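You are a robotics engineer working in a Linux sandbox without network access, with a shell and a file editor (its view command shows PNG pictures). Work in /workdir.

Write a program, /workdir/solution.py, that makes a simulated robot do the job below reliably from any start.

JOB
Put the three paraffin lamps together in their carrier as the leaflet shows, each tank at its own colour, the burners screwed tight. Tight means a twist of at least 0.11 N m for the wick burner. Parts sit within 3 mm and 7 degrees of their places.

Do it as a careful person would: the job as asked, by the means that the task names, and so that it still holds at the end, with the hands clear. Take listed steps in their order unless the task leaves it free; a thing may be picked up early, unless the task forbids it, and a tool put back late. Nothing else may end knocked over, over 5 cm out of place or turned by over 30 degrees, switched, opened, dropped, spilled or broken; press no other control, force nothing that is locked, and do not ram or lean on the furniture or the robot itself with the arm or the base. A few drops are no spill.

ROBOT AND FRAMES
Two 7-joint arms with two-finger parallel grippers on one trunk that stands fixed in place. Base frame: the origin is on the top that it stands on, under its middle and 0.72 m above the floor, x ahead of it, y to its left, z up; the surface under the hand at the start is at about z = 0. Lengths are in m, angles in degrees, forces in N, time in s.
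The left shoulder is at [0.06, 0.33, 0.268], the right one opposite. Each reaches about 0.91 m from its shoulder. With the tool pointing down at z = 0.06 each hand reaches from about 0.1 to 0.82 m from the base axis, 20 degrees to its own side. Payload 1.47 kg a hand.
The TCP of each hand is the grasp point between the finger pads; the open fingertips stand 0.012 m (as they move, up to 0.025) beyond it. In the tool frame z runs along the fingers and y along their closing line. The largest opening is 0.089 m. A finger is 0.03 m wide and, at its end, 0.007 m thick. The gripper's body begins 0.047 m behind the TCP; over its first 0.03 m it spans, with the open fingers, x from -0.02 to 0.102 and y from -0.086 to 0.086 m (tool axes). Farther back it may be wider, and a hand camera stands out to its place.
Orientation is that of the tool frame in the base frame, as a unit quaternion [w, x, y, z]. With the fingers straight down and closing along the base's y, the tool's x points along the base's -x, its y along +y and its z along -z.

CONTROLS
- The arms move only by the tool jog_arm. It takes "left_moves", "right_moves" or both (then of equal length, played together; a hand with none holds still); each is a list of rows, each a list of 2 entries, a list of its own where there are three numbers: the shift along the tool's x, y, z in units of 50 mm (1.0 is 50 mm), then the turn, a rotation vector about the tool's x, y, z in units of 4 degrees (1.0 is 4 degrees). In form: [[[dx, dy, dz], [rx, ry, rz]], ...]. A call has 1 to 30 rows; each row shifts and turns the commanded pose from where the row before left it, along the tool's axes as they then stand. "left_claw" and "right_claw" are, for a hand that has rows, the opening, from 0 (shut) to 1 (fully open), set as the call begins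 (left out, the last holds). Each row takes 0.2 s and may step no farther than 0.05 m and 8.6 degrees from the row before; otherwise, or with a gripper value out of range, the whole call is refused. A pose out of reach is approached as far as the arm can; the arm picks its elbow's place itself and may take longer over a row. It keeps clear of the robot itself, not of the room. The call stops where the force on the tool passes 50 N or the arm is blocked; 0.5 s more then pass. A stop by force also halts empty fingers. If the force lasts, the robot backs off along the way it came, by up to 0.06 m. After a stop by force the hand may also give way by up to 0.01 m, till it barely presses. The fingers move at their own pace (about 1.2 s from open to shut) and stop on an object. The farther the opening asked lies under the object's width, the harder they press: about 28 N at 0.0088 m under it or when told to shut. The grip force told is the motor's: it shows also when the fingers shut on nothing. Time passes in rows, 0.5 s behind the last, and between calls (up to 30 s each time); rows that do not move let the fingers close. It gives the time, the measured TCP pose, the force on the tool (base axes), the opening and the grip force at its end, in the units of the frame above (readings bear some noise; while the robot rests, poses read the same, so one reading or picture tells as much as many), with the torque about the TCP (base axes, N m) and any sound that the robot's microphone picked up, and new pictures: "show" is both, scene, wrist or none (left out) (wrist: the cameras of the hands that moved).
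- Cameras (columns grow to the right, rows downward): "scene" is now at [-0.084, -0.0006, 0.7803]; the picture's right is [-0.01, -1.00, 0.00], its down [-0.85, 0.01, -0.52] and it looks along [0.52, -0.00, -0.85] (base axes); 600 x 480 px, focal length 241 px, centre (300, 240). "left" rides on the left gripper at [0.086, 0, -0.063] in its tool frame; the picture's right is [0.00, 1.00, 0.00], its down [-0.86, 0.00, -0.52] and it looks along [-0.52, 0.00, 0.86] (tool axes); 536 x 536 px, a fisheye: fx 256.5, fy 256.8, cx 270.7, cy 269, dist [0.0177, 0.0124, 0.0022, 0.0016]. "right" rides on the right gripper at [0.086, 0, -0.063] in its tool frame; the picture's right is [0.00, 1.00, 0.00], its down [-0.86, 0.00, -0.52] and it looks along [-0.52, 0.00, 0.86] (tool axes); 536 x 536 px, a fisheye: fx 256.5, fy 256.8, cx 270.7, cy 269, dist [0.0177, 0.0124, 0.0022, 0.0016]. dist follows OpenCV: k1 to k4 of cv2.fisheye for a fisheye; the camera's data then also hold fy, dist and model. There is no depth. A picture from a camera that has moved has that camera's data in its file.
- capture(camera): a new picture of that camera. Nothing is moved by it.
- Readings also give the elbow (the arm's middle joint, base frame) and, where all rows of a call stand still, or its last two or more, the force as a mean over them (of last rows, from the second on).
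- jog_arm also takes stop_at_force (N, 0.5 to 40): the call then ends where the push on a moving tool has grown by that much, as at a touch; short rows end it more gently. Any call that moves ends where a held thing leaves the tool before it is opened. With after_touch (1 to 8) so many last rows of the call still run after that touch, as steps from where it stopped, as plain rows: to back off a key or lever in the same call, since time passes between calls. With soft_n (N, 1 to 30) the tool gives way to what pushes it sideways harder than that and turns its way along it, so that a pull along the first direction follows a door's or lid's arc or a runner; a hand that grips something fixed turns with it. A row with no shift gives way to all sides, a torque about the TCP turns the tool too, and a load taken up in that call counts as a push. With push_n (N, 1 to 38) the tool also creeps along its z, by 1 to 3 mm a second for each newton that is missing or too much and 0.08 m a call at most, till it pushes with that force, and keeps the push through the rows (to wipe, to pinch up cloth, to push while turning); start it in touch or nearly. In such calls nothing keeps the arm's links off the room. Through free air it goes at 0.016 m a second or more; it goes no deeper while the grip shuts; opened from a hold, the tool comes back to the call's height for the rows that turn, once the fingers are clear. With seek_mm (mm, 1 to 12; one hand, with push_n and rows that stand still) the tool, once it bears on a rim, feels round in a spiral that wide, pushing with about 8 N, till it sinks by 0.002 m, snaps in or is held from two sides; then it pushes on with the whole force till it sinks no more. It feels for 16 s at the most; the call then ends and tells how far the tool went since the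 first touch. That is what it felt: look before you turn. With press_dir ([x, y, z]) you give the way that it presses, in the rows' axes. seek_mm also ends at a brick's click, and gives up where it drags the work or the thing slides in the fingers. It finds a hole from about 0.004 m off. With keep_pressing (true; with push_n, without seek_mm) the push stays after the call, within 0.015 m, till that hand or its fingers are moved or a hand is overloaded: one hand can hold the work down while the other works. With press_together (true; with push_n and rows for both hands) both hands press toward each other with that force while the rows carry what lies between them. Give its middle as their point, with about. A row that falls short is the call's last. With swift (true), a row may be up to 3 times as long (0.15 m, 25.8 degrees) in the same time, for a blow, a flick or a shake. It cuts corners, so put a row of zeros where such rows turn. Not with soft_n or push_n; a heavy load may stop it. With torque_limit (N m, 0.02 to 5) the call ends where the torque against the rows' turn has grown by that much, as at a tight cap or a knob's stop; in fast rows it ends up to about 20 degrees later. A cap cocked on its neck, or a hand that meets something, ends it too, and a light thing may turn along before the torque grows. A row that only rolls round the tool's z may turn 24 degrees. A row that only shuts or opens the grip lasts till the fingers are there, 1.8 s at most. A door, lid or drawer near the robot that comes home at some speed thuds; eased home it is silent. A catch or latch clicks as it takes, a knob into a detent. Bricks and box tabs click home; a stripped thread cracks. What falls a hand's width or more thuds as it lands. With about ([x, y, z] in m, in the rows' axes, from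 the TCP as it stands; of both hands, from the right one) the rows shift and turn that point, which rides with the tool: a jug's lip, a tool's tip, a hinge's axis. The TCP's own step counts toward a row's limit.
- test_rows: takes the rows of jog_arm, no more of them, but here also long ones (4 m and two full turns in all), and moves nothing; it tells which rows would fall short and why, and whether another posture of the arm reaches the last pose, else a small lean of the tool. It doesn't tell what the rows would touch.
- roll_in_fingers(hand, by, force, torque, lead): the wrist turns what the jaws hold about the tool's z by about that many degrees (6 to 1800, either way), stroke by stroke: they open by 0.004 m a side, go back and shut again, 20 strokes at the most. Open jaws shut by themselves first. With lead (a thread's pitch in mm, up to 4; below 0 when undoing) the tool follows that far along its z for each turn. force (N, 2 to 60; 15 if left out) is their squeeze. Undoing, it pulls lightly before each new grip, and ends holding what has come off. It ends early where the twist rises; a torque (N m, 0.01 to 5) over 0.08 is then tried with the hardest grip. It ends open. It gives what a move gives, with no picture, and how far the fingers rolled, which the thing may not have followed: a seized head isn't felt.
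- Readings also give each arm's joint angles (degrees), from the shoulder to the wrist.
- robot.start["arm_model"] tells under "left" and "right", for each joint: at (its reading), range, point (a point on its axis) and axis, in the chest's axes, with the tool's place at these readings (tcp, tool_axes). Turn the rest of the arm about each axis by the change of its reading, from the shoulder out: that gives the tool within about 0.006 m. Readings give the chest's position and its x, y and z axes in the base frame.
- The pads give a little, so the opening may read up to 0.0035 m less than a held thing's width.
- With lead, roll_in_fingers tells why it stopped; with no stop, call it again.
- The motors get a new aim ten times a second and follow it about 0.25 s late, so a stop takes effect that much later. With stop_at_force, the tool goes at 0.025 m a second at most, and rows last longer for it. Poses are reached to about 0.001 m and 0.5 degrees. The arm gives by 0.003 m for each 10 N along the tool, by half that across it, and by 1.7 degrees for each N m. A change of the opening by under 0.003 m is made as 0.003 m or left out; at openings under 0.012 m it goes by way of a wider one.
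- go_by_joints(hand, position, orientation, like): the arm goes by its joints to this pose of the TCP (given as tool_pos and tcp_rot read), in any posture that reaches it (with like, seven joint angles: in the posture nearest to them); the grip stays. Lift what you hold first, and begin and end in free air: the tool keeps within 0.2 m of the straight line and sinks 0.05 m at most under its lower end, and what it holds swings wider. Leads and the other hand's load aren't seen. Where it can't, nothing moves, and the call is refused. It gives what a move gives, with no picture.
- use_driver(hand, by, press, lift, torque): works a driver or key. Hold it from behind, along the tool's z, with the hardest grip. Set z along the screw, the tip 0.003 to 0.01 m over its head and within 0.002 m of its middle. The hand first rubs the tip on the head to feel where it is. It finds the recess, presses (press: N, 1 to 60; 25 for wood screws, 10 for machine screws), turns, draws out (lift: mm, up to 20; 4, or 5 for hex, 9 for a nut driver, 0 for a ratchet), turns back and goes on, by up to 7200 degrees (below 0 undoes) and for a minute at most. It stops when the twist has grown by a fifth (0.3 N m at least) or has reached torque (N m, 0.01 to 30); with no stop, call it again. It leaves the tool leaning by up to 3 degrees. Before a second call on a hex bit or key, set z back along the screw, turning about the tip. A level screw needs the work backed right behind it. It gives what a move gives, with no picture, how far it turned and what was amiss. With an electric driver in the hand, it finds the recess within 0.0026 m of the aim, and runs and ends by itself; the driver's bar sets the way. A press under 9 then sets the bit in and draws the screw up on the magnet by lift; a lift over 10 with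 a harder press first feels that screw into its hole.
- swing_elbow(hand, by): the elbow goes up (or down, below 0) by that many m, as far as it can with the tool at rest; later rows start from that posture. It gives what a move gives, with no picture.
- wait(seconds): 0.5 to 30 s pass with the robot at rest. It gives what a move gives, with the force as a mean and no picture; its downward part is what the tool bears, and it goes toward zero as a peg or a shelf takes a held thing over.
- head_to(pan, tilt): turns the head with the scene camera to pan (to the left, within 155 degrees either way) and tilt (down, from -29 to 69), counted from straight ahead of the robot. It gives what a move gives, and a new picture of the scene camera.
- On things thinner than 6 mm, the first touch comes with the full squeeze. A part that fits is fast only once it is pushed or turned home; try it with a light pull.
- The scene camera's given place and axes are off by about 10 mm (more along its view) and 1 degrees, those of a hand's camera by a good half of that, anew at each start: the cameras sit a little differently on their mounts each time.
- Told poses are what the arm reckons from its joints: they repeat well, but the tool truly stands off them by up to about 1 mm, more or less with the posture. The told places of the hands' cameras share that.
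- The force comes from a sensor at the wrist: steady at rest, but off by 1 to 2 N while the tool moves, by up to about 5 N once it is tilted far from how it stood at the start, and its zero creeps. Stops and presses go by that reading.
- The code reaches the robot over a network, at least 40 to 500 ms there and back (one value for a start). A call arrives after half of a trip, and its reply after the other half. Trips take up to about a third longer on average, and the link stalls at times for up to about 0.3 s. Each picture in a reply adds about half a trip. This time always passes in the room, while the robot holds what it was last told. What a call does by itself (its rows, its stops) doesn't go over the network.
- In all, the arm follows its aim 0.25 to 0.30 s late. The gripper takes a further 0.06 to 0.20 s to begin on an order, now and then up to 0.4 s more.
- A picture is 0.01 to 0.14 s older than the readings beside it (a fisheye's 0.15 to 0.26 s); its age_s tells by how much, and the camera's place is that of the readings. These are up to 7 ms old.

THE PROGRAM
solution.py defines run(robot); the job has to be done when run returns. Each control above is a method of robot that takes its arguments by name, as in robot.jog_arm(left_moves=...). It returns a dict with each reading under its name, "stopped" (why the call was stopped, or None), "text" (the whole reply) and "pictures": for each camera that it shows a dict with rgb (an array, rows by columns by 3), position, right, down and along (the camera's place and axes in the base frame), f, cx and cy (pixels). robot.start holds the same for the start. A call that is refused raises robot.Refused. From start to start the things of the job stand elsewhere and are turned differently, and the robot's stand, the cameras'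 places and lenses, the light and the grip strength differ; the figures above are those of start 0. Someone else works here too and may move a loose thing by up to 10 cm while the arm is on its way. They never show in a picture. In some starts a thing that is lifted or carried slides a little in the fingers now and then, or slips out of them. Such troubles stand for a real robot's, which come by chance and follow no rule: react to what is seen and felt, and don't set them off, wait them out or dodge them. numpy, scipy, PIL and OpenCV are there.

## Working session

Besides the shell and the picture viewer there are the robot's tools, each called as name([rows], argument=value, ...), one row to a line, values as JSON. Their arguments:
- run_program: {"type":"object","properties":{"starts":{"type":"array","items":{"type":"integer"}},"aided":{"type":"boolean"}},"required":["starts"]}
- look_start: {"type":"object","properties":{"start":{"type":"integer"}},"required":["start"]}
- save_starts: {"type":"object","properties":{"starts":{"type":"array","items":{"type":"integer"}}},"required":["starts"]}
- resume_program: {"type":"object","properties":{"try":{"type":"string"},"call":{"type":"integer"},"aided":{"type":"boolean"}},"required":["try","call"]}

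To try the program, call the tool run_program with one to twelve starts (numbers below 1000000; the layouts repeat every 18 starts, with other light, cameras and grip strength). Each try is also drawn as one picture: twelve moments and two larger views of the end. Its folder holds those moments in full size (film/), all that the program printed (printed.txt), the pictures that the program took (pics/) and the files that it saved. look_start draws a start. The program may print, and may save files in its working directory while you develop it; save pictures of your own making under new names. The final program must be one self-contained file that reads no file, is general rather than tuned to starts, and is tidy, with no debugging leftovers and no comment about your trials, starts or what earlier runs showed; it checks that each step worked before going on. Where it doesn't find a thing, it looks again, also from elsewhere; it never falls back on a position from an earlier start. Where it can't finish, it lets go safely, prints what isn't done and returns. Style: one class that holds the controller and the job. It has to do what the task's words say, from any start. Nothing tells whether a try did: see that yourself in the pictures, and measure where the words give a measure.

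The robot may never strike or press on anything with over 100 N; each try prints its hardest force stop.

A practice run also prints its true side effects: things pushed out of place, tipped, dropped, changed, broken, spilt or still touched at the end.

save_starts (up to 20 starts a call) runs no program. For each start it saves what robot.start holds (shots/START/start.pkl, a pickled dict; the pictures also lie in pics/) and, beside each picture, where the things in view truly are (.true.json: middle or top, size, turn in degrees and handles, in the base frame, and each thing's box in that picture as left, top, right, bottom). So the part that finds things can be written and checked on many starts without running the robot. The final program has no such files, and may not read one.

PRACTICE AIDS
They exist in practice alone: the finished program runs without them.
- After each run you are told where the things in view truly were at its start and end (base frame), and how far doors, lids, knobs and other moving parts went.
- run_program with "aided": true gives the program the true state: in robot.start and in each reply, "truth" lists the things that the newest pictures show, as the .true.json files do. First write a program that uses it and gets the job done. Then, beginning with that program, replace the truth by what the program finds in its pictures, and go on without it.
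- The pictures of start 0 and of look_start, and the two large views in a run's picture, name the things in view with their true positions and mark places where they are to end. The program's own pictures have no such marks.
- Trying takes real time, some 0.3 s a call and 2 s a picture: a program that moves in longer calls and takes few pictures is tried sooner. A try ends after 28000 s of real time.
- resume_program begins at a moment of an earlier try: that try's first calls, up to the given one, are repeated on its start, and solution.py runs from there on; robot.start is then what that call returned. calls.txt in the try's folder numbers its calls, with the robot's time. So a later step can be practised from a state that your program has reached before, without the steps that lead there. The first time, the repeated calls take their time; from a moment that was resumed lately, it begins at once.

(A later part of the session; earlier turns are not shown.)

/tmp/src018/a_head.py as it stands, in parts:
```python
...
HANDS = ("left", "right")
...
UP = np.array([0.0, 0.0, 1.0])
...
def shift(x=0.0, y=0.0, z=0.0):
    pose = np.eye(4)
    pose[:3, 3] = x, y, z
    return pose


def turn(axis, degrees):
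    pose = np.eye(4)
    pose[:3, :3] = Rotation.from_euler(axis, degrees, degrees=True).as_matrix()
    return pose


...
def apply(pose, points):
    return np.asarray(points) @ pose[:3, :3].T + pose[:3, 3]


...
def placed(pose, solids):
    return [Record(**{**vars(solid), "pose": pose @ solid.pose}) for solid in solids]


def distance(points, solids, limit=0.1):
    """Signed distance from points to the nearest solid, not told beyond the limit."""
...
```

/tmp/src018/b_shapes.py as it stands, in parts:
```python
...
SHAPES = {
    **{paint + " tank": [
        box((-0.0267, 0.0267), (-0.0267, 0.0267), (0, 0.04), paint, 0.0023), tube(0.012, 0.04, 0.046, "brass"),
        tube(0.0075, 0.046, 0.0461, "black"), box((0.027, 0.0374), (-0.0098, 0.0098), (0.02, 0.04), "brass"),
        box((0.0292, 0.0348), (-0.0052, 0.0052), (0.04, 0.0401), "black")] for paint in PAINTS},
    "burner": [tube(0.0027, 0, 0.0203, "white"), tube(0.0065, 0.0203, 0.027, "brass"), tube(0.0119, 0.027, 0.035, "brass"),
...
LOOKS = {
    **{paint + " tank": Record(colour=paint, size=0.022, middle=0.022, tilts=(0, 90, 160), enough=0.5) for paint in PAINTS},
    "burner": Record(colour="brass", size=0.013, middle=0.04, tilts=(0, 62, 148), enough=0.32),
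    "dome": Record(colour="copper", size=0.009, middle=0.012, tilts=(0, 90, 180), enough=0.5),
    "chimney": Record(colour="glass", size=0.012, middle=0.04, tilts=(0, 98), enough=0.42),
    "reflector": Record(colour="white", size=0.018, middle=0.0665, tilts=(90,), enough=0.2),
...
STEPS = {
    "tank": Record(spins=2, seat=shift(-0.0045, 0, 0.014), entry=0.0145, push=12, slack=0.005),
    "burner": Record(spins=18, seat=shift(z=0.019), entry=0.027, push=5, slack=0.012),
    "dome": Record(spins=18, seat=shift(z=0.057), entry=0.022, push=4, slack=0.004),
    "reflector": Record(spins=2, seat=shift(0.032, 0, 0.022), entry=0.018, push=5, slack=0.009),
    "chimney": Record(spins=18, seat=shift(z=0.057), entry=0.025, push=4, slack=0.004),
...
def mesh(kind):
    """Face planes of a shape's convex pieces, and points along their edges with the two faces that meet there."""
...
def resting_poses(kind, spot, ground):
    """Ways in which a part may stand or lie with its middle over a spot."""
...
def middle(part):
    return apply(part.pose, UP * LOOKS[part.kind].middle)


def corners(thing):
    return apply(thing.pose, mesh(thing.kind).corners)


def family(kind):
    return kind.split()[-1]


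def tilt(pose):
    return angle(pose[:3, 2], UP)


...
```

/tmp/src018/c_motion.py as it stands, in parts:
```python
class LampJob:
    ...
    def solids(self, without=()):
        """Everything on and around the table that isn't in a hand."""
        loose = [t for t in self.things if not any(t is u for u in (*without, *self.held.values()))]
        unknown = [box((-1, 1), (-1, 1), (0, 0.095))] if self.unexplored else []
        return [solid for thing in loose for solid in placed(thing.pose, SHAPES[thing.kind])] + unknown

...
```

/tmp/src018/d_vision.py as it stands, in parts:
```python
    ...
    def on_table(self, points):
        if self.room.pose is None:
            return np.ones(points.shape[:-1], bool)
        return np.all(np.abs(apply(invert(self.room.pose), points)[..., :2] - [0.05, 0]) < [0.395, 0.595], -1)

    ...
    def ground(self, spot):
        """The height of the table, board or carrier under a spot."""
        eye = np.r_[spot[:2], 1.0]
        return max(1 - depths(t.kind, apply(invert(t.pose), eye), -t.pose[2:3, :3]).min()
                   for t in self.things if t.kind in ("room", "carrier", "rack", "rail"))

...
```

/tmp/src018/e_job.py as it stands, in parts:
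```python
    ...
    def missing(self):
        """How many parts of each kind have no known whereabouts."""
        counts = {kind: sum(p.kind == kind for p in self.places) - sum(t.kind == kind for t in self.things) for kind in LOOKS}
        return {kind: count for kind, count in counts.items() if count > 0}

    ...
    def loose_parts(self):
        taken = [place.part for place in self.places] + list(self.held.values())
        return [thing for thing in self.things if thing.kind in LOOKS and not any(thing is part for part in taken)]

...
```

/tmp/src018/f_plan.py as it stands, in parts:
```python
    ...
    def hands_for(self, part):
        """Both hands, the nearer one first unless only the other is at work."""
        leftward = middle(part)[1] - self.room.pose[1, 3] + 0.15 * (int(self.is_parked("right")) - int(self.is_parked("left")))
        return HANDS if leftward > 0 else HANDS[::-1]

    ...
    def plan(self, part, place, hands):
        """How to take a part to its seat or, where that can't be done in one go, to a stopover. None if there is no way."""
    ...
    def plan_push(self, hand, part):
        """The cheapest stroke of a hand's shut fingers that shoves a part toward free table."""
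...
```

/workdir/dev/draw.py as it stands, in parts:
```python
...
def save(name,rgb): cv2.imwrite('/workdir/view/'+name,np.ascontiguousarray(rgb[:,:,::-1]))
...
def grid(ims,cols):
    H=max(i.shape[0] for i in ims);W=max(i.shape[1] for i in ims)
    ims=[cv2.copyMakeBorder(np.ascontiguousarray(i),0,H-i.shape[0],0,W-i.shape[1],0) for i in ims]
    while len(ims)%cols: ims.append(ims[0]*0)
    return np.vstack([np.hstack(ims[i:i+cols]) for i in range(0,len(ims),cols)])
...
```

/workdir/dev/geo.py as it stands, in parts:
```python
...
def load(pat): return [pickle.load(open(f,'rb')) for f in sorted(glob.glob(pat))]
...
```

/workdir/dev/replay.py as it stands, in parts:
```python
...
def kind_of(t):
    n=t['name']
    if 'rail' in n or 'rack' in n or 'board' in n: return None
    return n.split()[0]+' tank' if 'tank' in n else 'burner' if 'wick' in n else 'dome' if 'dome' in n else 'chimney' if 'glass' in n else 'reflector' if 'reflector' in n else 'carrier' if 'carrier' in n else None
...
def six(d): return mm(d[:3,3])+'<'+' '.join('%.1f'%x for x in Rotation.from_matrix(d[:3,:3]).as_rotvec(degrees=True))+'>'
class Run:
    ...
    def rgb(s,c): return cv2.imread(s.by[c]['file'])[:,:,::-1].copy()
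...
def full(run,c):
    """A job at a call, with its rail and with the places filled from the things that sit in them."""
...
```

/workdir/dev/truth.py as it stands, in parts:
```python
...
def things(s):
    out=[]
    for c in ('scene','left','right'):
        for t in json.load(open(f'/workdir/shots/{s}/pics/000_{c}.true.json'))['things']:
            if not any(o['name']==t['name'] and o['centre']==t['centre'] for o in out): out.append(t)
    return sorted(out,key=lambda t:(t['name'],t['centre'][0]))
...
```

```bash
cd /workdir; cat src/e_job.py; cat dev/t_job.py; cat dev/replay.py; cat dev/lg.sh
```

```text
    # Looking around

    def look(self, hand, opening=None):
        """A view from where the hand is, once it has come to rest."""
        reply = self.set_opening(hand, 0 if self.held[hand] else opening, show="wrist")
        view = self.make_view(hand, reply["pictures"][hand])
        if self.held[hand]:
            self.held[hand].pose = view.tool @ self.held[hand].grip
        return view

    def look_from(self, hand, poses, penalties=0.0, margin=0.012):
        """A list with the view from the most convenient of some tool poses, empty if none can be reached."""
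        return [] if self.go_to_best(hand, poses, penalties, margin) is None else [self.look(hand)]

    def look_at(self, hand, point, away, eyes):
        """The same for a view of a point, from another side than the given eyes."""
        ways = [(yaw, pitch) for yaw in range(0, 360, 30) for pitch in (0, -20, 20)]
        poses = [shift(*point) @ turn("z", yaw) @ DOWNWARD @ turn("y", pitch) @ shift(-0.01, 0, -away) for yaw, pitch in ways]
        penalties = [abs(pitch) / 10 + sum(30 * np.exp(-(angle((pose @ CAMERA_MOUNT)[:3, 3] - point, eye - point) / 22) ** 2)
                                           for eye in eyes) for pose, (_, pitch) in zip(poses, ways)]
        return self.look_from(hand, poses, np.array(penalties))

    def overlook(self, hand, offset=0.0):
        """Views of the hand's side of the table from high up."""
        side, views = 1 if hand == "left" else -1, []
        for x, y, yaw in ((0.02, 0.3, 90), (0.25, 0.38, 0), (0.1, 0.33, -90), (-0.02, 0.42, 180)):
            station = self.room.pose @ shift(x + offset, side * (y - offset), 0.29)
            views += self.look_from(hand, [station @ turn("z", side * yaw + more) @ DOWNWARD @ turn("y", pitch)
                                           for more in (0, -30, 30) for pitch in (0, 12)], margin=0.02)
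        return views

    def locate_carrier(self, hand, views):
        """Find the carrier in these views, or else from high up."""
        for y in (0.0, 0.15, -0.15, 0.3, -0.3, None):
            pose = self.find_carrier(views)
            if pose is not None:
                return level(pose)
            if y is not None:
                views = self.look_from(hand, [shift(0.25, y, 0.33) @ turn("z", yaw) @ DOWNWARD for yaw in (0, 30, -30)])
        raise Stuck("the carrier can't be found")

    def calibrate(self, hand, views):
        """Look at the carrier's strips from all sides, and refine the camera's place with these and the given views."""
        close = []
        for yaws, back in (((0, 20, -20), (0.02, 0, 0.13)), ((90, 70, 110), (0, 0, 0.11)),
                           ((180, 150, -150), (0.04, 0, 0.11)), ((-90, -70, -110), (0, 0, 0.11))):
            close += self.look_from(hand, [self.carrier.pose @ shift(-0.043, 0, 0.028) @ turn("z", yaw) @ DOWNWARD
                                           @ shift(*-np.array(back)) for yaw in yaws])
        self.carrier.pose = self.fit(self.carrier, self.carrier.pose, close + views, [10, 10, 0.01, 0.01, 0.01, 3],
                                     (30, 20, 12, 8, 5, 3, 2, 1, 1), calibrate=hand)
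        for view in views:
            self.shade(view)
        return self.likeness(self.carrier, self.carrier.pose, close) > 0.55

    def survey(self):
        """Find the carrier, calibrate both cameras on it, and find what else is on the table."""
        views = [self.make_view(hand, self.robot.start["pictures"][hand]) for hand in HANDS]
        for hand in HANDS:
            if self.tool(hand)[2, 3] < 0.32:
                self.rise(hand, 0.33 - self.tool(hand)[2, 3])
        self.room.pose = self.carrier.pose = self.locate_carrier("left", views)
        leaflet = Record(kind="leaflet", pose=self.room.pose @ shift(0.133))
        self.things += [self.room, self.carrier, leaflet]
        too_near = -0.47 - (invert(self.room.pose) @ self.tool("right"))[1, 3]
        if too_near > 0:
            self.glide("right", shift(*too_near * self.room.pose[:3, 1]) @ self.tool("right"))
        for hand in ("right", "left"):
            for _ in range(3):
                views += self.overlook(hand)
                views += self.look_from(hand, [self.carrier.pose @ shift(-0.043, 0, 0.028) @ turn("z", yaw) @ DOWNWARD
                                               @ turn("y", 15) @ shift(-0.03, 0, -0.27) for yaw in (0, 20, -20)])
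                if self.calibrate(hand, [view for view in views if view.hand == hand]):
                    break
                self.correction[hand], views = np.eye(4), [view for view in views if view.hand != hand]
                self.carrier.pose = self.locate_carrier(hand, [])
            else:
                raise Stuck(f"the {hand} camera can't be calibrated")
            if np.linalg.norm((self.carrier.pose - self.room.pose)[:3, 3]) < 0.03:
                self.room.pose, leaflet.pose = self.carrier.pose, self.carrier.pose @ shift(0.133)
        leaflet.pose = self.best_fit(leaflet, [leaflet.pose], views, [10, 10, 0.1, 0.1, 2, 3], 15)[1]
        for board, hand in ((self.rack, "left"), (self.rail, "right")):
            for offset in (0.05, -0.1, None):
                if self.locate_board(board, views) or offset is None:
                    break
                views += self.overlook(hand, offset)
        self.things += [self.rack, self.rail, *self.slotted_reflectors()]
        self.take_stock(views)
        self.unexplored = False

    def missing(self):
        """How many parts of each kind have no known whereabouts."""
        counts = {kind: sum(p.kind == kind for p in self.places) - sum(t.kind == kind for t in self.things) for kind in LOOKS}
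        return {kind: count for kind, count in counts.items() if count > 0}

    def take_stock(self, views):
        """Note where the boards stand now, and which of the missing parts the views show."""
        for board in (self.rack, self.rail):
            self.locate_board(board, views)
        for kind, count in self.missing().items():
            self.things += self.find_parts(kind, views, 3 + count)[:count]

    def forget(self, part):
        self.things = [thing for thing in self.things if thing is not part]

    def search(self, hand, around=None):
        """Look for the missing parts: around a point first, then over the whole table."""
        views, self.unexplored = [], True
        for _ in range(0 if around is None else 4):
            views += self.look_at(hand, np.r_[around[:2], 0.02], 0.2, [view.pose[:3, 3] for view in views])
            if len(views) > 1:
                self.take_stock(views)
            if not self.missing():
                break
        for looker, offset in itertools.product((hand, OTHER[hand]), (0.05, -0.1)):
            if self.missing():
                views = views[-4:] + self.overlook(looker, offset)
                self.take_stock(views)
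        self.unexplored = False

    def loose_parts(self):
        taken = [place.part for place in self.places] + list(self.held.values())
        return [thing for thing in self.things if thing.kind in LOOKS and not any(thing is part for part in taken)]

    def has_gone(self, thing, view):
        pose = self.fit(thing, thing.pose, [view], [3, 3, 1, 2, 2, 3], (5, 3, 2))
        return self.likeness(thing, pose, [view], missed=0, granted=20) < 0.3

    def inspect(self, part, views):
        """Measure a part in close views and check on its neighbours. What is no longer in its place is looked for."""
        spot, slotted = middle(part), part.kind == "reflector" and tilt(part.pose) < 10
        if slotted:
            self.identify_in_slot(part, views)
        else:
            self.identify(part, [part.pose, *resting_poses(part.kind, spot[:2], self.ground(spot))], views)
        there = part.likeness > 0.8 * LOOKS[part.kind].enough and (slotted or not self.has_gone(part, views[-1]))
        gone = [other for other in self.loose_parts() if other is not part and other.kind != "reflector"
                and np.linalg.norm(middle(other) - spot) < 0.17 and self.has_gone(other, views[-1])]
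        for thing in gone + ([] if there else [part]):
            self.forget(thing)
            self.phantoms.append(thing)
        if gone or not there:
            self.search(views[-1].hand, middle(gone[0]) if there else spot)
        return there and not gone

    # dev
import pickle, time, traceback
np.set_printoptions(precision=4,suppress=True,linewidth=200)
def kind_of(t):
    n=t['name']
    if 'rail' in n or 'rack' in n or 'board' in n: return None
    return n.split()[0]+' tank' if 'tank' in n else 'burner' if 'wick' in n else 'dome' if 'dome' in n else 'chimney' if 'glass' in n else 'reflector' if 'reflector' in n else 'carrier' if 'carrier' in n else None
CEN=dict(tank=[.0053,0,.023],burner=[0,0,.03],dome=[0,0,.0125],chimney=[0,0,.048],reflector=[0,0,.0465],carrier=[0,0,.026])
def mm(v): return '['+' '.join('%.1f'%(x*1e3) for x in v)+']'
def six(d): return mm(d[:3,3])+'<'+' '.join('%.1f'%x for x in Rotation.from_matrix(d[:3,:3]).as_rotvec(degrees=True))+'>'
class Logged(LampJob):
    limit=1500
    def __init__(s,robot):
        s.log=open('log.txt','w'); s.snaps=open('snaps.pkl','wb'); s.t0=time.time(); s.ncall=0; s.truth=robot.start.get('truth') or []; s.errors=0; s.story=[]
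        super().__init__(robot); pickle.dump(robot.start,s.snaps)
    def note(s,*a): print(*a,file=s.log); s.log.flush()
    def say(s,*a): s.note('**',*a); s.story.append(' '.join(map(str,a)))
    def command(s,name,**k):
        if s.reading.get('clock',0)>s.limit: s.limit=1e9; raise Stuck('time')
        t=time.time(); h=k.get('hand') or k.get('camera') or ('left' if 'left_moves' in k else 'right'); s.ncall+=1
        try: o=super().command(name,**k)
        except s.robot.Refused as e:
            s.say('REFUSED',s.ncall,name); s.note(h,'from',s.reading[h+'_joint angles'],'to',np.round(k.get('like',[]),1).tolist(),np.round(k.get('position',[]),3),str(e)[:300]); raise
        r=s.reading; extra={a:(round(b,3) if isinstance(b,float) else b) for a,b in k.items() if a not in('hand','position','orientation','like','camera') and not a.endswith('_moves')}
        s.truth=o.get('truth') or s.truth; off=np.abs(np.array(k['like'])-r[h+'_joint angles']).max() if 'like' in k else 0
        s.note(' ',s.ncall,'%.1f'%r['clock'],name[:4],h[0],r[h+'_tool_pos'],np.round(r[h+'_joint angles']).astype(int).tolist(),'w',r[h+'_gripper_width'],'F',r[h+'_contact_force'],extra or '','OFF %s'%np.round(k['like']).astype(int).tolist() if off>12 else '',(o.get('stopped') or '')[:160],[(a,b) for a,b in o.items() if 'sound' in a or 'hear' in a] or '')
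        if name=='roll_in_fingers' or 'heard' in o['text'] or 'thud' in o['text']: s.note('TEXT',o['text'][:900].replace('\n',' '))
        if o.get('stopped') and 'as much as was asked' not in o['stopped'] and name!='roll_in_fingers': s.say('STOPPED',s.ncall,name,o['stopped'][:70])
        if o.get('pictures'):
            for hand,p in o['pictures'].items():
                cv2.imwrite('p%04d.png'%s.ncall,np.ascontiguousarray(p['rgb'][:,:,::-1]))
                pickle.dump(dict(call=s.ncall,hand=hand,pic={a:b for a,b in p.items() if a!='rgb'},truth=o.get('truth'),reading={a:b for a,b in r.items() if a not in('pictures','truth','text')},
                    things=[vars(t) for t in s.things],held={a:[i for i,t in enumerate(s.things) if t is b] for a,b in s.held.items()},correction=s.correction,stack=[f.name for f in traceback.extract_stack()[-7:-1]]),s.snaps); s.snaps.flush()
        return o
    def true(s,part,pose=None,frame=None):
        pose=part.pose if pose is None else pose; c=apply(pose,CEN[family(part.kind)]); T=[t for t in s.truth if kind_of(t)==part.kind]
        if not T: return 'unseen'
        t=min(T,key=lambda t:np.linalg.norm(t['centre']-c)); d=t['centre']-c
        return 'true-est '+mm(d if frame is None else d@frame[:3,:3])+' tilt %d/%.1f yaw %d/%.1f'%(t['tilt'],tilt(pose),t['yaw'],heading(pose[:3,0])-90)
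    def survey(s):
        super().survey(); s.note('SURVEY',s.missing(),[six(s.correction[h]) for h in HANDS])
        for t in s.things[1:]: s.note('   ',t.kind,six(t.pose),round(getattr(t,'likeness',0),2))
        if s.missing(): s.say('missing',s.missing())
    def plan(s,part,place,hands):
        t=time.process_time(); p=super().plan(part,place,hands)
        s.note('PLAN',part.kind,middle(part).round(3),'tilt %.0f'%tilt(part.pose),p and(p.hand,'pitch',p.pitch,'cost %.1f'%p.cost,p.final,'w%.0f'%(p.way.width*1e3)),'cpu %.1f'%(time.process_time()-t))
        if p is None: s.say('NOPLAN',s.ncall,part.kind)
        return p
    def travel(s,h,g):
        r=super().travel(h,g)
        if not r: s.say('NOROUTE',s.ncall,h); s.note(np.degrees(g).round())
        return r
    def identify(s,part,poses,views):
        r=super().identify(part,poses,views)
        if not s.unexplored: s.note('IDENT',part.kind,'%.2f'%part.likeness,s.true(part))
        return r
    def search(s,*a): s.say('SEARCH',s.ncall,s.missing()); super().search(*a); s.say('->',s.ncall,s.missing())
    def grasp(s,part,plan):
        r=super().grasp(part,plan); T=s.tool(plan.hand)
        s.note('GRASP',r,s.opening(plan.hand),r and six(part.grip@plan.grip),r and s.true(part,T@part.grip,T))
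        if not r: s.say('MISSED',s.ncall,part.kind)
        return r
    def measure_held(s,view):
        part=s.held[view.hand]; g=part.grip; before=s.true(part,view.tool@g,view.tool); super().measure_held(view); c=CEN[family(part.kind)]
        s.note('HELD',part.kind,'prior:',before,'| moved',mm(apply(part.grip,c)-apply(g,c)),'foot',mm(part.grip[:3,3]-g[:3,3]),'like %.2f'%s.likeness(part,part.pose,[view]),'swung %.1f'%angle(g[:3,2],part.grip[:3,2]),'| reading-view',six(invert(view.tool)@s.tool(view.hand)))
        if angle(g[:3,2],part.grip[:3,2])>1.5: s.say('swung',s.ncall,part.kind,'%.0f'%angle(g[:3,2],part.grip[:3,2]))
    def measure_base(s,place,view):
        b=s.base(place); P=b.pose; r=super().measure_base(place,view)
        s.note('BASE',b.kind,r,six(invert(level(P))@level(b.pose)),'like %.2f'%s.likeness(b,b.pose,[view]),s.true(b))
        if not r: s.say('CARRIER MOVED',s.ncall)
        return r
    def lower(s,hand,goal,entry,push):
        g0=super().lower(hand,goal,entry,push); g=-0.099 if g0 is None else g0; part=s.held[hand]; s.note('LOWER',part.kind,'gap %.1f'%(g*1e3),'off',mm(((s.tool(hand)@part.grip)-goal)[:2,3]),s.true(part,s.tool(hand)@part.grip))
        if g>STEPS[family(part.kind)].slack or g0 is None: s.say('rim',s.ncall,family(part.kind),'%.0f'%(g*1e3))
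        return g0
    def screw(s,hand,place):
        z=s.tool(hand)[2,3]; r=super().screw(hand,place); s.note('SCREW',r,place.turned,'sank %.1f'%((z-s.tool(hand)[2,3])*1e3))
        if not r: s.say('NOT TIGHT',s.ncall)
        return r
    def is_seated(s,place,part,view):
        n=s.ncall; r=super().is_seated(place,part,view); s.note('CONFIRM',place.paint,part.kind,r,six(invert(s.seat(place))@part.pose),'like %.2f'%s.likeness(part,part.pose,[view]),s.true(part,s.seat(place)))
        if not r or s.ncall>n: s.say('confirm',s.ncall,part.kind,r)
        return r
    def retake(s,place): s.say('RETAKE',s.ncall,place.paint,place.step); super().retake(place)
    def take_off(s,place): s.note('TAKEOFF',place.paint,bool(place.part)); super().take_off(place)
    def push_aside(s,part): s.say('PUSH',s.ncall,part.kind); super().push_aside(part)
    def is_tipped(s,seat,view):
        r=super().is_tipped(seat,view); s.note('TIPPED',r,s.true(Record(kind='reflector',pose=seat)))
        if r: s.say('tipped',s.ncall)
        return r
    def identify_in_slot(s,part,views):
        r=super().identify_in_slot(part,views); s.note('SLOT','%.2f'%part.likeness,s.true(part)); return r
    def has_lost(s,hand):
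        k=s.held[hand].kind
        if s.opening(hand)<0.5*s.held[hand].width: s.say('LOST',s.ncall,k)
        return super().has_lost(hand)
    def install(s,part,place):
        s.note('INSTALL',place and place.paint,part.kind,s.reading['clock'])
        try: super().install(part,place)
        except (Stuck,s.robot.Refused): raise
        except Exception:
            s.errors+=1; s.say('ERROR',s.ncall,traceback.format_exc()[-400:])
            if s.errors>2 or any(s.held.values()): raise Stuck('errors')
def run(robot):
    j=Logged(robot)
    try: j.run()
    finally: print('real',round(time.time()-j.t0),'sim',j.reading['clock'],'calls',j.ncall,'; '.join(j.story)[:900])
import sys; sys.path.insert(0,'/workdir/dev')
from draw import *
import copy,types
exec(src(),globals())
CEN=dict(tank=[.0053,0,.023],burner=[0,0,.03],dome=[0,0,.0125],chimney=[0,0,.048],reflector=[0,0,.0465],carrier=[0,0,.026])
def kind_of(t):
    n=t['name']
    if 'rail' in n or 'rack' in n or 'board' in n: return None
    return n.split()[0]+' tank' if 'tank' in n else 'burner' if 'wick' in n else 'dome' if 'dome' in n else 'chimney' if 'glass' in n else 'reflector' if 'reflector' in n else 'carrier' if 'carrier' in n else None
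def mm(v): return '['+' '.join('%.1f'%(x*1e3) for x in v)+']'
def six(d): return mm(d[:3,3])+'<'+' '.join('%.1f'%x for x in Rotation.from_matrix(d[:3,:3]).as_rotvec(degrees=True))+'>'
class Run:
    def __init__(s,name):
        s.dir=glob.glob(f'/workdir/runs/{name}')[0]; f=open(s.dir+'/snaps.pkl','rb'); L=[]
        try:
            while 1: L.append(pickle.load(f))
        except EOFError: pass
        s.start=L[0]; s.snaps=L[1:]; P=[p for p in sorted(glob.glob(s.dir+'/pics/*.png')) if not os.path.basename(p).startswith('000')]
        for a in s.snaps: a['file']=s.dir+'/p%04d.png'%a['call']
        s.by={a['call']:a for a in s.snaps}; s.j=None
    def rgb(s,c): return cv2.imread(s.by[c]['file'])[:,:,::-1].copy()
    def job(s,c):
        a=s.by[c]
        if s.j is None:
            class R:
                start=s.start
                class Refused(Exception): pass
            s.j=LampJob(R())
        j=s.j; j.reading=a['reading']; j.things=[Record(**t) for t in copy.deepcopy(a['things'])]; j.correction=dict(a['correction']); j.unexplored=False
        j.held={h:(j.things[i[0]] if i else None) for h,i in a['held'].items()}
        for t in j.things:
            if t.kind in('room','carrier','rack','rail'): setattr(j,t.kind,t)
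        return j
    def view(s,c):
        a=s.by[c]; j=s.j; r=j.reading; j.reading=a['reading']; v=j.make_view(a['hand'],dict(a['pic'],rgb=s.rgb(c))); j.reading=r; return v
    def truth(s,c,kind,near=None):
        T=[t for t in s.by[c]['truth'] if kind_of(t)==kind]
        return T if near is None else min(T,key=lambda t:np.linalg.norm(np.array(t['centre'])-near)) if T else None
def true_pose(t):
    k=family(kind_of(t)); return shift(*t['centre'])@turn('z',t['yaw']+90)@shift(*-np.array(CEN[k]))
def crop(view,point,half=0.05,size=300,draw=(),job=None,maps=None):
    c=project(view,np.asarray(point)); r=half/np.linalg.norm(point-view.pose[:3,3])*view.focal[0]; k=size/2/r
    M=np.array([[k,0,size/2-k*c[0]],[0,k,size/2-k*c[1]]]); base=view.rgb if maps is None else np.dstack([view.maps[COLOURS.index(m)] for m in maps])
    im=cv2.warpAffine(base,M,(size,size),flags=cv2.INTER_CUBIC)
    for kind,pose,col in draw:
        p,o,_=outline(kind,apply(invert(pose),view.pose[:3,3])); px=project(view,apply(pose,p))@M[:,:2].T+M[:,2]
        for x,y in px: cv2.circle(im,(int(round(x)),int(round(y))),1,col,-1)
    return im
def full(run,c):
    """A job at a call, with its rail and with the places filled from the things that sit in them."""
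    j=run.job(c); j.misses=[]
    j.rail=next((t for t in j.things if t.kind=='rail'),None)
    for p in j.places: p.part=None; p.done=False
    for p in j.places:
        if p.step=='tank' or j.place('tank',p.paint).part:
            for t in j.things:
                if t.kind==p.kind and is_at(t,j.seat(p),0.005,10): p.part=t; p.done=True
    return j
#!/bin/bash
# usage: lg.sh run from to [all]
f=$(ls -d /workdir/runs/$1*)/log.txt
awk -v a=$2 -v b=$3 '/^  [0-9]+ [0-9.]+ /{n=$1} n>=a&&n<=b' $f | sed -e 's/true-est/t-e/g; s/ | reading-view.*//; s/; the commanded pose.*//; s/the push on the tool grew by as much as was asked.*/TOUCH/; s/  */ /g' | { [ -z "$4" ] && grep -v '^ [0-9]* [0-9.]* ' || cat; } | cut -c1-${W:-230}
```

```bash
cd /workdir; W=200 dev/lg.sh 018_start88 150 230; cat > /tmp/a.py <<'E'
exec(open('/workdir/dev/replay.py').read())
r=Run('018_start88')
cs=[c for c in r.by if 205<=c<=224]
print(cs)
j=full(r,cs[-1])
for t in j.things: print(t.kind,six(t.pose))
ims=[r.rgb(c) for c in cs[-4:]]
save('a.png',grid(ims,2))
E
export OMP_NUM_THREADS=1 OPENBLAS_NUM_THREADS=1; python /tmp/a.py; cat dev/draw.py
```

```text
TEXT clock: 525.7 left_tool_pos: [0.3051, 0.0144, 0.0923] left_tcp_rot: [0.002, -0.307, 0.952, 0.003] left_contact_force: [-0.5, 0.1, 0.7] left_mean force: [-0.58, 0.17, 0.46] left_ft_torque: [-0.03, 
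SCREW True 1033.0 sank 3.7
INSTALL red burner 527.1
PLAN burner [0.531 0.35 0.022] tilt 60 ('left', 'pitch', -20, 'cost 8.4', True, 'w42') cpu 0.3
IDENT burner 0.70 t-e [-0.3 -0.3 -0.6] tilt 62/61.8 yaw -67/-241.8
PLAN burner [0.531 0.35 0.021] tilt 62 ('left', 'pitch', -20, 'cost 8.2', True, 'w42') cpu 0.2
GRASP True 0.0418 [0.5 0.0 -0.3]<-0.0 0.0 -0.0> t-e [-0.4 0.5 0.4] tilt 62/61.8 yaw -67/-241.6
BASE red tank True [-0.6 -0.1 0.0]<0.0 0.0 0.0> like 0.39 t-e [0.7 0.2 -0.0] tilt 0/0.0 yaw -90/-89.8
HELD burner prior: t-e [0.1 -0.8 1.1] tilt 0/0.1 yaw 19/-149.9 | moved [-0.1 0.0 0.1] foot [-0.1 0.0 0.1] like 0.58 swung 0.0
LOWER burner gap 5.0 off [0.8 -0.4] t-e [0.2 0.5 0.0] tilt 0/0.2 yaw 19/-150.0
** RETAKE 168 red burner
BASE red tank True [1.1 0.3 -0.0]<0.0 0.0 -0.1> like 0.35 t-e [-0.4 -0.1 -0.0] tilt 0/0.0 yaw -90/-89.9
GRASP True 0.0425 [0.0 0.0 -0.1]<-0.0 -0.2 -0.0> t-e [-0.0 0.1 -2.0] tilt 0/0.2 yaw 18/-89.9
TEXT clock: 635.9 left_tool_pos: [0.3052, 0.1109, 0.0902] left_tcp_rot: [0.002, 0.175, 0.985, 0.006] left_contact_force: [-0.4, 0.0, 0.4] left_mean force: [-0.06, -0.16, 0.44] left_ft_torque: [-0.01, 
TEXT clock: 657.9 left_tool_pos: [0.3053, 0.1106, 0.0903] left_tcp_rot: [-0.004, 0.946, -0.324, 0.001] left_contact_force: [-0.2, -0.2, 0.4] left_mean force: [-0.4, -0.31, 0.62] left_ft_torque: [0.03,
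SCREW True 1071.0 sank 3.3
INSTALL red dome 659.3
PLAN dome [ 0.407 -0.096 0.011] tilt 0 ('left', 'pitch', 0, 'cost 4.5', True, 'w27') cpu 0.2
IDENT dome 0.73 t-e [0.4 -0.1 0.4] tilt 0/0.0 yaw 106/-90.0
PLAN dome [ 0.406 -0.097 0.012] tilt 0 ('left', 'pitch', 0, 'cost 4.4', True, 'w27') cpu 0.2
GRASP True 0.026 [0.5 0.0 -0.5]<0.0 -0.1 0.0> t-e [-0.2 -0.3 -0.4] tilt 0/0.1 yaw 106/-89.9
BASE red tank True [0.4 0.5 0.0]<0.0 0.0 -0.0> like 0.35 t-e [0.2 -0.6 -0.0] tilt 0/0.0 yaw -89/-89.9
HELD dome prior: t-e [-0.6 0.0 0.3] tilt 0/0.1 yaw 126/-69.7 | moved [0.0 0.0 -0.2] foot [0.0 0.0 -0.2] like 0.32 swung 0.0
LOWER dome gap 0.5 off [0.5 -0.2] t-e [0.0 -0.4 -0.0] tilt 0/0.3 yaw 126/-69.8
CONFIRM red dome True [0.2 -0.1 -0.0]<0.0 0.0 20.0> like 0.53 t-e [0.5 -0.6 0.5] tilt 0/0.0 yaw 126/-89.9
INSTALL green dome 695.0
PLAN dome [ 0.513 -0.374 0.014] tilt 0 ('right', 'pitch', 0, 'cost 6.4', True, 'w27') cpu 0.5
IDENT dome 0.76 t-e [-1.3 0.6 -0.2] tilt 0/0.0 yaw -125/-90.0
PLAN dome [ 0.513 -0.375 0.013] tilt 0 ('right', 'pitch', 0, 'cost 4.7', True, 'w27') cpu 0.2
IDENT dome 0.80 t-e [-1.2 0.6 -0.2] tilt 0/0.0 yaw -125/-90.0
PLAN dome [ 0.513 -0.375 0.013] tilt 0 ('right', 'pitch', 0, 'cost 4.5', True, 'w27') cpu 0.2
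GRASP True 0.0267 [0.1 0.0 0.1]<0.0 -0.2 -0.0> t-e [1.3 0.5 0.3] tilt 0/0.3 yaw -125/-89.8
BASE green tank True [-0.1 0.3 0.0]<0.0 0.0 0.0> like 0.57 t-e [-0.4 0.3 -0.0] tilt 0/0.0 yaw -89/-90.1
HELD dome prior: t-e [1.5 0.3 0.5] tilt 1/0.2 yaw -66/-30.0 | moved [0.1 0.0 0.0] foot [0.1 0.0 0.0] like 0.35 swung 0.0
LOWER dome gap 0.6 off [0.3 -0.2] t-e [-1.4 -0.6 -0.1] tilt 0/0.2 yaw -66/-30.1
CONFIRM green dome True [0.8 0.1 0.0]<0.0 0.0 60.0> like 0.50 t-e [-0.2 -0.7 0.5] tilt 0/0.0 yaw -65/-90.1
INSTALL blue dome 745.3
PLAN dome [ 0.32 -0.421 0.019] tilt 0 None cpu 3.4
** NOPLAN 216 dome
IDENT dome 0.64 t-e [-1.6 0.7 -0.1] tilt 0/0.0 yaw 102/-90.0
PLAN dome [ 0.32 -0.421 0.021] tilt 0 None cpu 3.6
** NOPLAN 222 dome
** PUSH 222 dome
INSTALL blue dome 761.7
PLAN dome [ 0.32 -0.421 0.021] tilt 0 None cpu 3.5
** NOPLAN 222 dome
IDENT dome 0.61 t-e [-1.8 0.7 0.6] tilt 0/0.0 yaw 102/-90.0
PLAN dome [ 0.32 -0.421 0.02 ] tilt 0 None cpu 3.5
** NOPLAN 227 dome
** PUSH 227 dome
INSTALL blue dome 778.3
PLAN dome [ 0.32 -0.421 0.02 ] tilt 0 None cpu 3.7
** NOPLAN 227 dome
[210, 216, 219, 222, 224]
stand [0.0 0.0 0.0]<0.0 0.0 0.0>
room [310.3 14.7 -0.0]<0.0 -0.0 -0.3>
carrier [308.8 14.8 -0.0]<0.0 -0.0 0.1>
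leaflet [441.7 16.7 0.1]<0.1 -0.2 0.2>
rack [350.5 293.6 0.0]<0.1 -0.0 -0.4>
rail [348.3 -390.5 -0.0]<-0.0 0.0 2.6>
reflector [260.4 -394.5 8.0]<-0.0 0.0 2.6>
reflector [348.3 -390.5 8.0]<-0.0 0.0 2.6>
reflector [436.2 -386.6 8.0]<-0.0 0.0 2.6>
red tank [305.5 111.6 14.0]<0.0 -0.0 0.1>
green tank [306.2 14.7 14.0]<-0.0 -0.0 -0.1>
burner [305.5 111.6 33.0]<0.0 -0.0 0.1>
burner [304.8 -82.3 33.0]<0.0 0.0 0.2>
burner [306.2 14.7 33.0]<-0.0 0.0 -0.1>
dome [305.7 111.5 71.0]<0.0 0.0 20.1>
dome [307.0 14.8 71.1]<0.0 0.0 59.9>
dome [319.6 -420.7 8.6]<-0.0 -0.0 -0.0>
chimney [343.9 -306.7 7.9]<-0.0 0.0 0.0>
chimney [354.2 -233.2 7.8]<0.0 0.0 0.0>
chimney [587.1 -367.9 1.2]<0.0 -0.0 -0.0>
blue tank [304.8 -82.3 14.0]<0.0 0.0 0.2>
import pickle,glob,json,sys,os
import numpy as np, cv2
np.set_printoptions(precision=4,suppress=True,linewidth=200)
def src(*names):
    return ''.join(open(f).read() for f in sorted(glob.glob('/workdir/src/[a-z]_*.py')) if not names or os.path.basename(f)[0] in names)
def save(name,rgb): cv2.imwrite('/workdir/view/'+name,np.ascontiguousarray(rgb[:,:,::-1]))
def wire(s):
    if s.round:
        a=np.linspace(0,2*np.pi,40); L=[np.c_[np.cos(a)*s.half[0],np.sin(a)*s.half[0],np.full(40,z)] for z in(-s.half[2],s.half[2])]
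    else:
        L=[];t=np.linspace(-1,1,30)
        for k in range(3):
            for a in(-1,1):
                for b in(-1,1): L.append(np.roll(np.c_[t,np.full(30,a),np.full(30,b)],k,1)*s.half)
    return [l@s.pose[:3,:3].T+s.pose[:3,3] for l in L]
def grid(ims,cols):
    H=max(i.shape[0] for i in ims);W=max(i.shape[1] for i in ims)
    ims=[cv2.copyMakeBorder(np.ascontiguousarray(i),0,H-i.shape[0],0,W-i.shape[1],0) for i in ims]
    while len(ims)%cols: ims.append(ims[0]*0)
    return np.vstack([np.hstack(ims[i:i+cols]) for i in range(0,len(ims),cols)])
def label(im,t,y=12,c=(255,255,0)):
    im=np.ascontiguousarray(im); cv2.putText(im,str(t),(2,y),0,0.42,(0,0,0),3); cv2.putText(im,str(t),(2,y),0,0.42,c,1); return im
```

View /workdir/view/a.png

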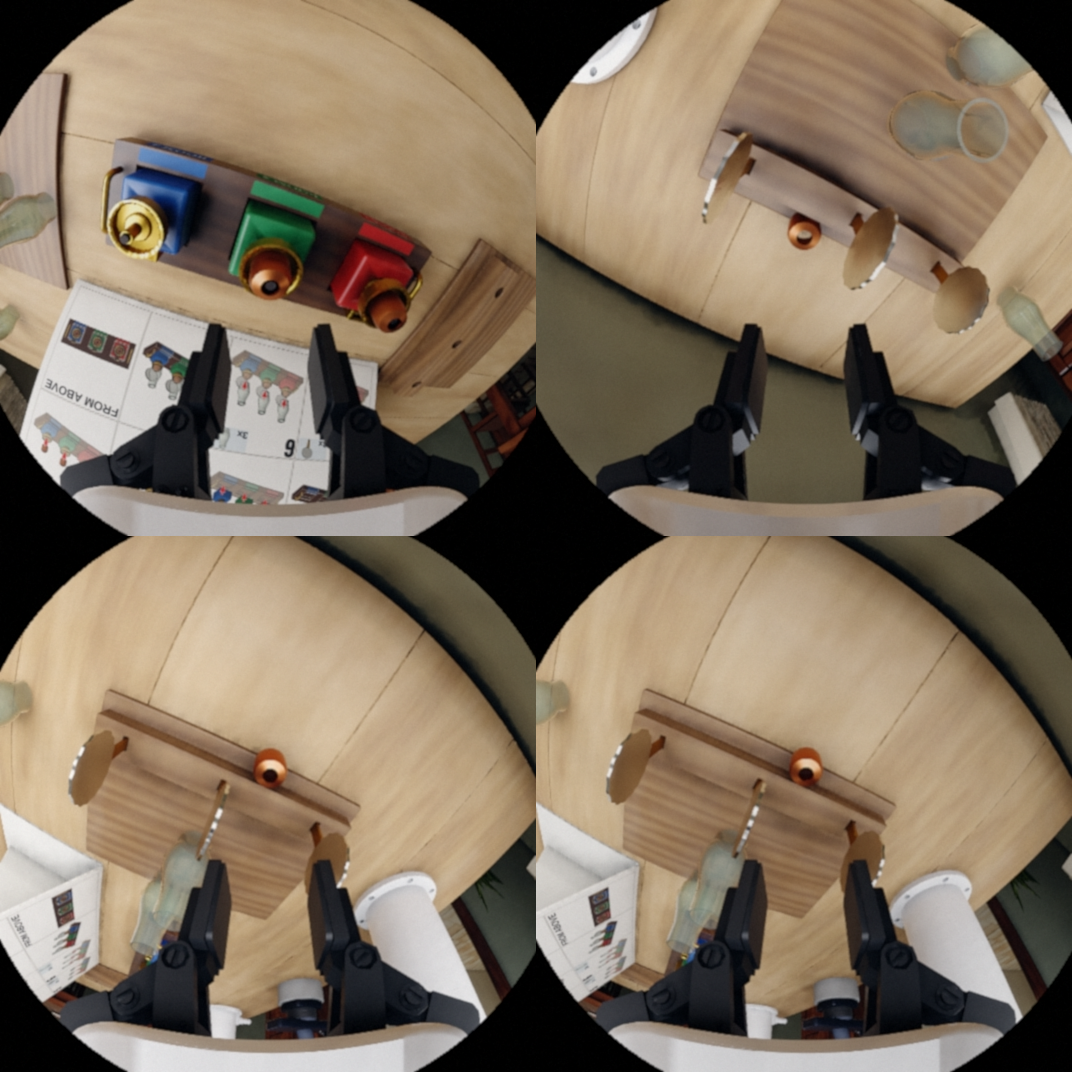

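```bash
cd /workdir; grep -A22 SURVEY runs/018_start88/log.txt | cut -c1-120 | grep -i "dome\|rail"; cat > /tmp/a.py <<'E'
exec(open('/workdir/dev/replay.py').read())
r=Run('018_start88')
for a in r.snaps:
    T=[t for t in a['truth'] if kind_of(t)=='dome']
    if a['call']<60 or a['call']>180: print(a['call'],[t['centre'] for t in T])
print([t['centre'] for t in r.start['truth'] if kind_of(t)=='dome'])
E
export OMP_NUM_THREADS=1 OPENBLAS_NUM_THREADS=1; python /tmp/a.py | head -40; cat dev/tplan.py
```

```text
    rail [348.3 -390.5 -0.0]<-0.0 0.0 2.6> 0
    dome [407.0 -96.3 -1.1]<-0.0 0.0 -0.0> 0.74
    dome [512.9 -374.5 2.5]<-0.0 0.0 -0.0> 0.73
    dome [319.9 -420.7 6.8]<-0.0 -0.0 -0.0> 0.71
10 [[0.512, -0.374, 0.013], [0.406, -0.097, 0.013], [0.318, -0.42, 0.021]]
13 [[0.512, -0.374, 0.013], [0.406, -0.097, 0.013], [0.318, -0.42, 0.021]]
16 [[0.512, -0.374, 0.013], [0.406, -0.097, 0.013], [0.318, -0.42, 0.021]]
18 [[0.512, -0.374, 0.013], [0.406, -0.097, 0.013], [0.318, -0.42, 0.021]]
21 [[0.512, -0.374, 0.013], [0.406, -0.097, 0.013], [0.318, -0.42, 0.021]]
23 [[0.512, -0.374, 0.013], [0.406, -0.097, 0.013], [0.318, -0.42, 0.021]]
26 [[0.512, -0.374, 0.013], [0.406, -0.097, 0.013], [0.318, -0.42, 0.021]]
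28 [[0.512, -0.374, 0.013], [0.406, -0.097, 0.013], [0.318, -0.42, 0.021]]
30 [[0.512, -0.374, 0.013], [0.406, -0.097, 0.013], [0.318, -0.42, 0.021]]
35 [[0.512, -0.374, 0.013], [0.406, -0.097, 0.013], [0.318, -0.42, 0.021]]
37 [[0.512, -0.374, 0.013], [0.406, -0.097, 0.013], [0.318, -0.42, 0.021]]
40 [[0.512, -0.374, 0.013], [0.406, -0.097, 0.013], [0.318, -0.42, 0.021]]
42 [[0.512, -0.374, 0.013], [0.406, -0.097, 0.013], [0.318, -0.42, 0.021]]
44 [[0.512, -0.374, 0.013], [0.406, -0.097, 0.013], [0.318, -0.42, 0.021]]
46 [[0.512, -0.374, 0.013], [0.406, -0.097, 0.013], [0.318, -0.42, 0.021]]
48 [[0.512, -0.374, 0.013], [0.406, -0.097, 0.013], [0.318, -0.42, 0.021]]
50 [[0.512, -0.374, 0.013], [0.406, -0.097, 0.013], [0.318, -0.42, 0.021]]
52 [[0.512, -0.374, 0.013], [0.406, -0.097, 0.013], [0.318, -0.42, 0.021]]
55 [[0.512, -0.374, 0.013], [0.406, -0.097, 0.013], [0.318, -0.42, 0.021]]
57 [[0.512, -0.374, 0.013], [0.406, -0.097, 0.013], [0.318, -0.42, 0.021]]
186 [[0.512, -0.374, 0.013], [0.305, 0.111, 0.125], [0.318, -0.42, 0.021]]
192 [[0.512, -0.374, 0.013], [0.306, 0.111, 0.084], [0.318, -0.42, 0.021]]
198 [[0.512, -0.374, 0.013], [0.306, 0.111, 0.084], [0.318, -0.42, 0.021]]
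202 [[0.512, -0.374, 0.013], [0.306, 0.111, 0.084], [0.318, -0.42, 0.021]]
204 [[0.512, -0.374, 0.013], [0.306, 0.111, 0.084], [0.318, -0.42, 0.021]]
210 [[0.306, 0.014, 0.125], [0.306, 0.111, 0.084], [0.318, -0.42, 0.021]]
216 [[0.306, 0.014, 0.084], [0.306, 0.111, 0.084], [0.318, -0.42, 0.021]]
219 [[0.306, 0.014, 0.084], [0.306, 0.111, 0.084], [0.318, -0.42, 0.021]]
222 [[0.306, 0.014, 0.084], [0.306, 0.111, 0.084], [0.318, -0.42, 0.021]]
224 [[0.306, 0.014, 0.084], [0.306, 0.111, 0.084], [0.318, -0.42, 0.021]]
227 [[0.306, 0.014, 0.084], [0.306, 0.111, 0.084], [0.318, -0.42, 0.021]]
229 [[0.306, 0.014, 0.084], [0.306, 0.111, 0.084], [0.318, -0.42, 0.021]]
232 [[0.306, 0.014, 0.084], [0.306, 0.111, 0.084], [0.318, -0.42, 0.021]]
234 [[0.306, 0.014, 0.084], [0.306, 0.111, 0.084], [0.318, -0.42, 0.021]]
237 [[0.306, 0.014, 0.084], [0.306, 0.111, 0.084], [0.318, -0.42, 0.021]]
239 [[0.306, 0.014, 0.084], [0.306, 0.111, 0.084], [0.318, -0.42, 0.021]]
242 [[0.306, 0.014, 0.084], [0.306, 0.111, 0.084], [0.318, -0.42, 0.021]]
244 [[0.306, 0.014, 0.084], [0.306, 0.111, 0.084], [0.318, -0.42, 0.021]]
247 [[0.306, 0.014, 0.084], [0.306, 0.111, 0.084], [0.318, -0.42, 0.021]]
249 [[0.306, 0.014, 0.084], [0.306, 0.111, 0.084], [0.318, -0.42, 0.021]]
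import sys; sys.path.insert(0,'/workdir/dev')
from draw import *
exec(src(),globals())
from mock import Mock
import time
class J(LampJob):
    def look(s,hand,opening=None):
        if opening is not None: s.set_opening(hand,opening)
        s.looks+=1
        if s.held[hand]: s.held[hand].pose=s.tool(hand)@s.held[hand].grip
        return Record(hand=hand,tool=s.tool(hand),pose=s.tool(hand)@CAMERA_MOUNT)
    def set_opening(s,hand,o,**k): return super().set_opening(hand,s.w if o==0 else o)
    def grasp(s,part,plan):
        s.w=plan.way.width; s.txt+=' | %s %s t%d p%d c%.1f%s'%(family(part.kind)[0],plan.hand[0],tilt(part.pose),plan.pitch,plan.cost,'' if plan.final else ' STAND%d'%tilt(plan.goals[0])); return super().grasp(part,plan)
    def inspect(s,part,views):
        if len(views)<2: s.txt+=' ONEVIEW'
        else: s.sep.append(angle(views[0].pose[:3,3]-middle(part),views[1].pose[:3,3]-middle(part)))
        if tilt(part.pose)<4 and len(spins(part.kind))>2: part.pose=shift(*part.pose[:3,3])
        return True
    def measure_base(s,*a): return True
    def measure_held(s,*a): pass
    def is_tipped(s,*a): return False
    def is_seated(s,place,part,view): part.pose=s.seat(place); return True
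    def screw(s,h,p): return True
    def lower(s,hand,goal,entry,push):
        s.glide(hand,goal@invert(s.held[hand].grip)); return 0
    def survey(s):
        s.things=[Record(**d) for d in pickle.load(open(f'/workdir/dev/world{s.n}.pkl','rb'))]; s.room,s.carrier=s.things[1:3]; s.rail=s.things[5]
        for h in HANDS: s.rise(h,max(0,0.33-s.tool(h)[2,3]))
        s.unexplored=False
    def travel(s,h,g):
        r=super().travel(h,g); s.travels+=1
        if not r: s.txt+=' NOROUTE'
        return r
    def plan(s,part,place,hands):
        r=super().plan(part,place,hands)
        if r is None: s.txt+=' NOPLAN(%s)'%part.kind
        return r
for n in map(int,sys.argv[1:]):
    m=Mock(n%18); j=J(m); m.job=j; j.n=n; j.txt=''; j.looks=j.travels=0; j.sep=[]; t0=time.time()
    j.run(); print(n,j.txt,'\n    calls',m.n,'travels',j.travels,'looks',j.looks,'sep',round(min(j.sep)),'cpu %.0f'%(time.time()-t0),flush=True)
```

```bash
cd /workdir; cat > dev/cover.py <<'E'
exec(open('/workdir/dev/replay.py').read())
import time
# usage: cover.py make N | cover.py run tag [only-bad-of-tag]
def states():
    out=[]
    for d in sorted(glob.glob('/workdir/runs/018_*')):
        r=Run(os.path.basename(d)); seen=set()
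        for a in r.snaps:
            if any(a['held'].values()) or a['call']<58 or 'approach' not in a['stack']: continue
            j=full(r,a['call']); n=sum(p.done for p in j.places)
            if n%3==0 and n not in seen and n<15 and not j.missing(): seen.add(n); out.append((os.path.basename(d),a['call'],list(STEPS)[n//3]))
    return out
runs={}
def job(name,call):
    if name not in runs: runs.clear(); runs[name]=Run(name)
    return full(runs[name],call)
if sys.argv[1]=='make':
    rng=np.random.default_rng(1); cases=[]
    for name,call,step in states():
        j=job(name,call); parts=[p for p in j.loose_parts() if family(p.kind)==step]
        if step=='reflector': continue
        k=0
        for _ in range(4000):
            part=parts[rng.integers(len(parts))]; a=rng.uniform(0,7); spot=middle(part)[:2]+0.1*np.sqrt(rng.uniform())*np.array([np.cos(a),np.sin(a)])
            g=j.ground(spot)
            if g>0.01 or not j.on_table(np.r_[spot,0]): continue
            poses=[p for p in resting_poses(part.kind,spot,g) if abs(tilt(p)-(62 if step=='burner' else 0))<1]
            pose=poses[rng.integers(len(poses))]
            if step=='tank': pose=shift(*spot)@turn('z',rng.uniform(0,30))@shift(*-spot)@pose
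            pts=apply(pose,mesh(part.kind).corners); S=j.solids([part,j.room])
            if distance(pts+0.0005*UP,S).min()<-0.0002 or distance(apply(pose,UP*LOOKS[part.kind].middle)[None],S).min()<0.008: continue
            high=pts[pts[:,2]>pts[:,2].min()+0.012]; tall=[s for s in S if apply(s.pose,s.corners)[:,2].max()>0.015]
            if distance(high,tall).min()>0.03: continue
            cases.append((name,call,step,[i for i,t in enumerate(j.things) if t is part][0],pose)); k+=1
            if k==int(sys.argv[2]): break
    pickle.dump(cases,open('/tmp/cases.pkl','wb')); print(len(cases))
elif sys.argv[1]=='run':
    cases=pickle.load(open('/tmp/cases.pkl','rb')); res={}; half=int(sys.argv[3]); t0=time.time()
    old={**pickle.load(open('/tmp/cov_%s0.pkl'%sys.argv[4],'rb')),**pickle.load(open('/tmp/cov_%s1.pkl'%sys.argv[4],'rb'))} if len(sys.argv)>4 else None
    for i,(name,call,step,k,pose) in enumerate(cases):
        if i*2//len(cases)!=half: continue
        if old and old[i] in('final','stop'): res[i]=old[i]; continue
        j=job(name,call); part=j.things[k]; part.pose=pose; place=next(p for p in j.places if p.kind==part.kind and not p.done)
        p=j.plan(part,place,j.hands_for(part))
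        res[i]=('final' if p.final else 'stop') if p else 'push' if any(np.isfinite(j.plan_push(h,part).cost) for h in HANDS) else 'NONE'
    pickle.dump(res,open('/tmp/cov_%s%d.pkl'%(sys.argv[2],half),'wb')); print('cpu',round(time.time()-t0))
elif sys.argv[1]=='show':
    import collections
    cases=pickle.load(open('/tmp/cases.pkl','rb')); res={**pickle.load(open('/tmp/cov_%s0.pkl'%sys.argv[2],'rb')),**pickle.load(open('/tmp/cov_%s1.pkl'%sys.argv[2],'rb'))}
    for step in STEPS: print(step,dict(collections.Counter(res[i] for i in res if cases[i][2]==step)))
    for i in res:
        if res[i]=='NONE':
            name,call,step,k,pose=cases[i]; j=job(name,call); part=j.things[k]; part.pose=pose
            near=sorted((round(1e3*distance(corners(part)+0.01*UP,placed(t.pose,SHAPES[t.kind])).min()),t.kind) for t in j.things if t is not part and t.kind!='room')
            print(i,name,step,middle(part).round(3),near[:4])
E
export OMP_NUM_THREADS=1 OPENBLAS_NUM_THREADS=1; time python dev/cover.py make 6 && (python dev/cover.py run a 0 & python dev/cover.py run a 1; wait) && python dev/cover.py show a
```

```text
240
cpu 85
cpu 112
tank {'final': 24, 'stop': 6}
burner {'final': 68, 'stop': 4}
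dome {'final': 50, 'stop': 13, 'NONE': 6, 'push': 3}
reflector {}
chimney {'final': 63, 'stop': 3}
15 018_start103 dome [ 0.295 -0.048  0.012] [(0, 'carrier'), (29, 'blue tank'), (34, 'dome'), (53, 'rail')]
92 018_start78 dome [ 0.142 -0.652  0.012] [(5, 'chimney'), (100, 'blue tank'), (100, 'burner'), (100, 'burner')]
95 018_start78 dome [ 0.129 -0.676  0.012] [(23, 'chimney'), (100, 'blue tank'), (100, 'burner'), (100, 'burner')]
177 018_start87 dome [ 0.446 -0.742  0.012] [(3, 'chimney'), (100, 'blue tank'), (100, 'burner'), (100, 'burner')]
179 018_start87 dome [ 0.442 -0.411  0.012] [(2, 'rail'), (10, 'leaflet'), (100, 'blue tank'), (100, 'burner')]
232 018_start99 dome [0.374 0.01  0.012] [(1, 'carrier'), (32, 'green tank'), (36, 'red tank'), (51, 'leaflet')]
real	0m14.909s
user	0m14.141s
sys	0m0.695s
```

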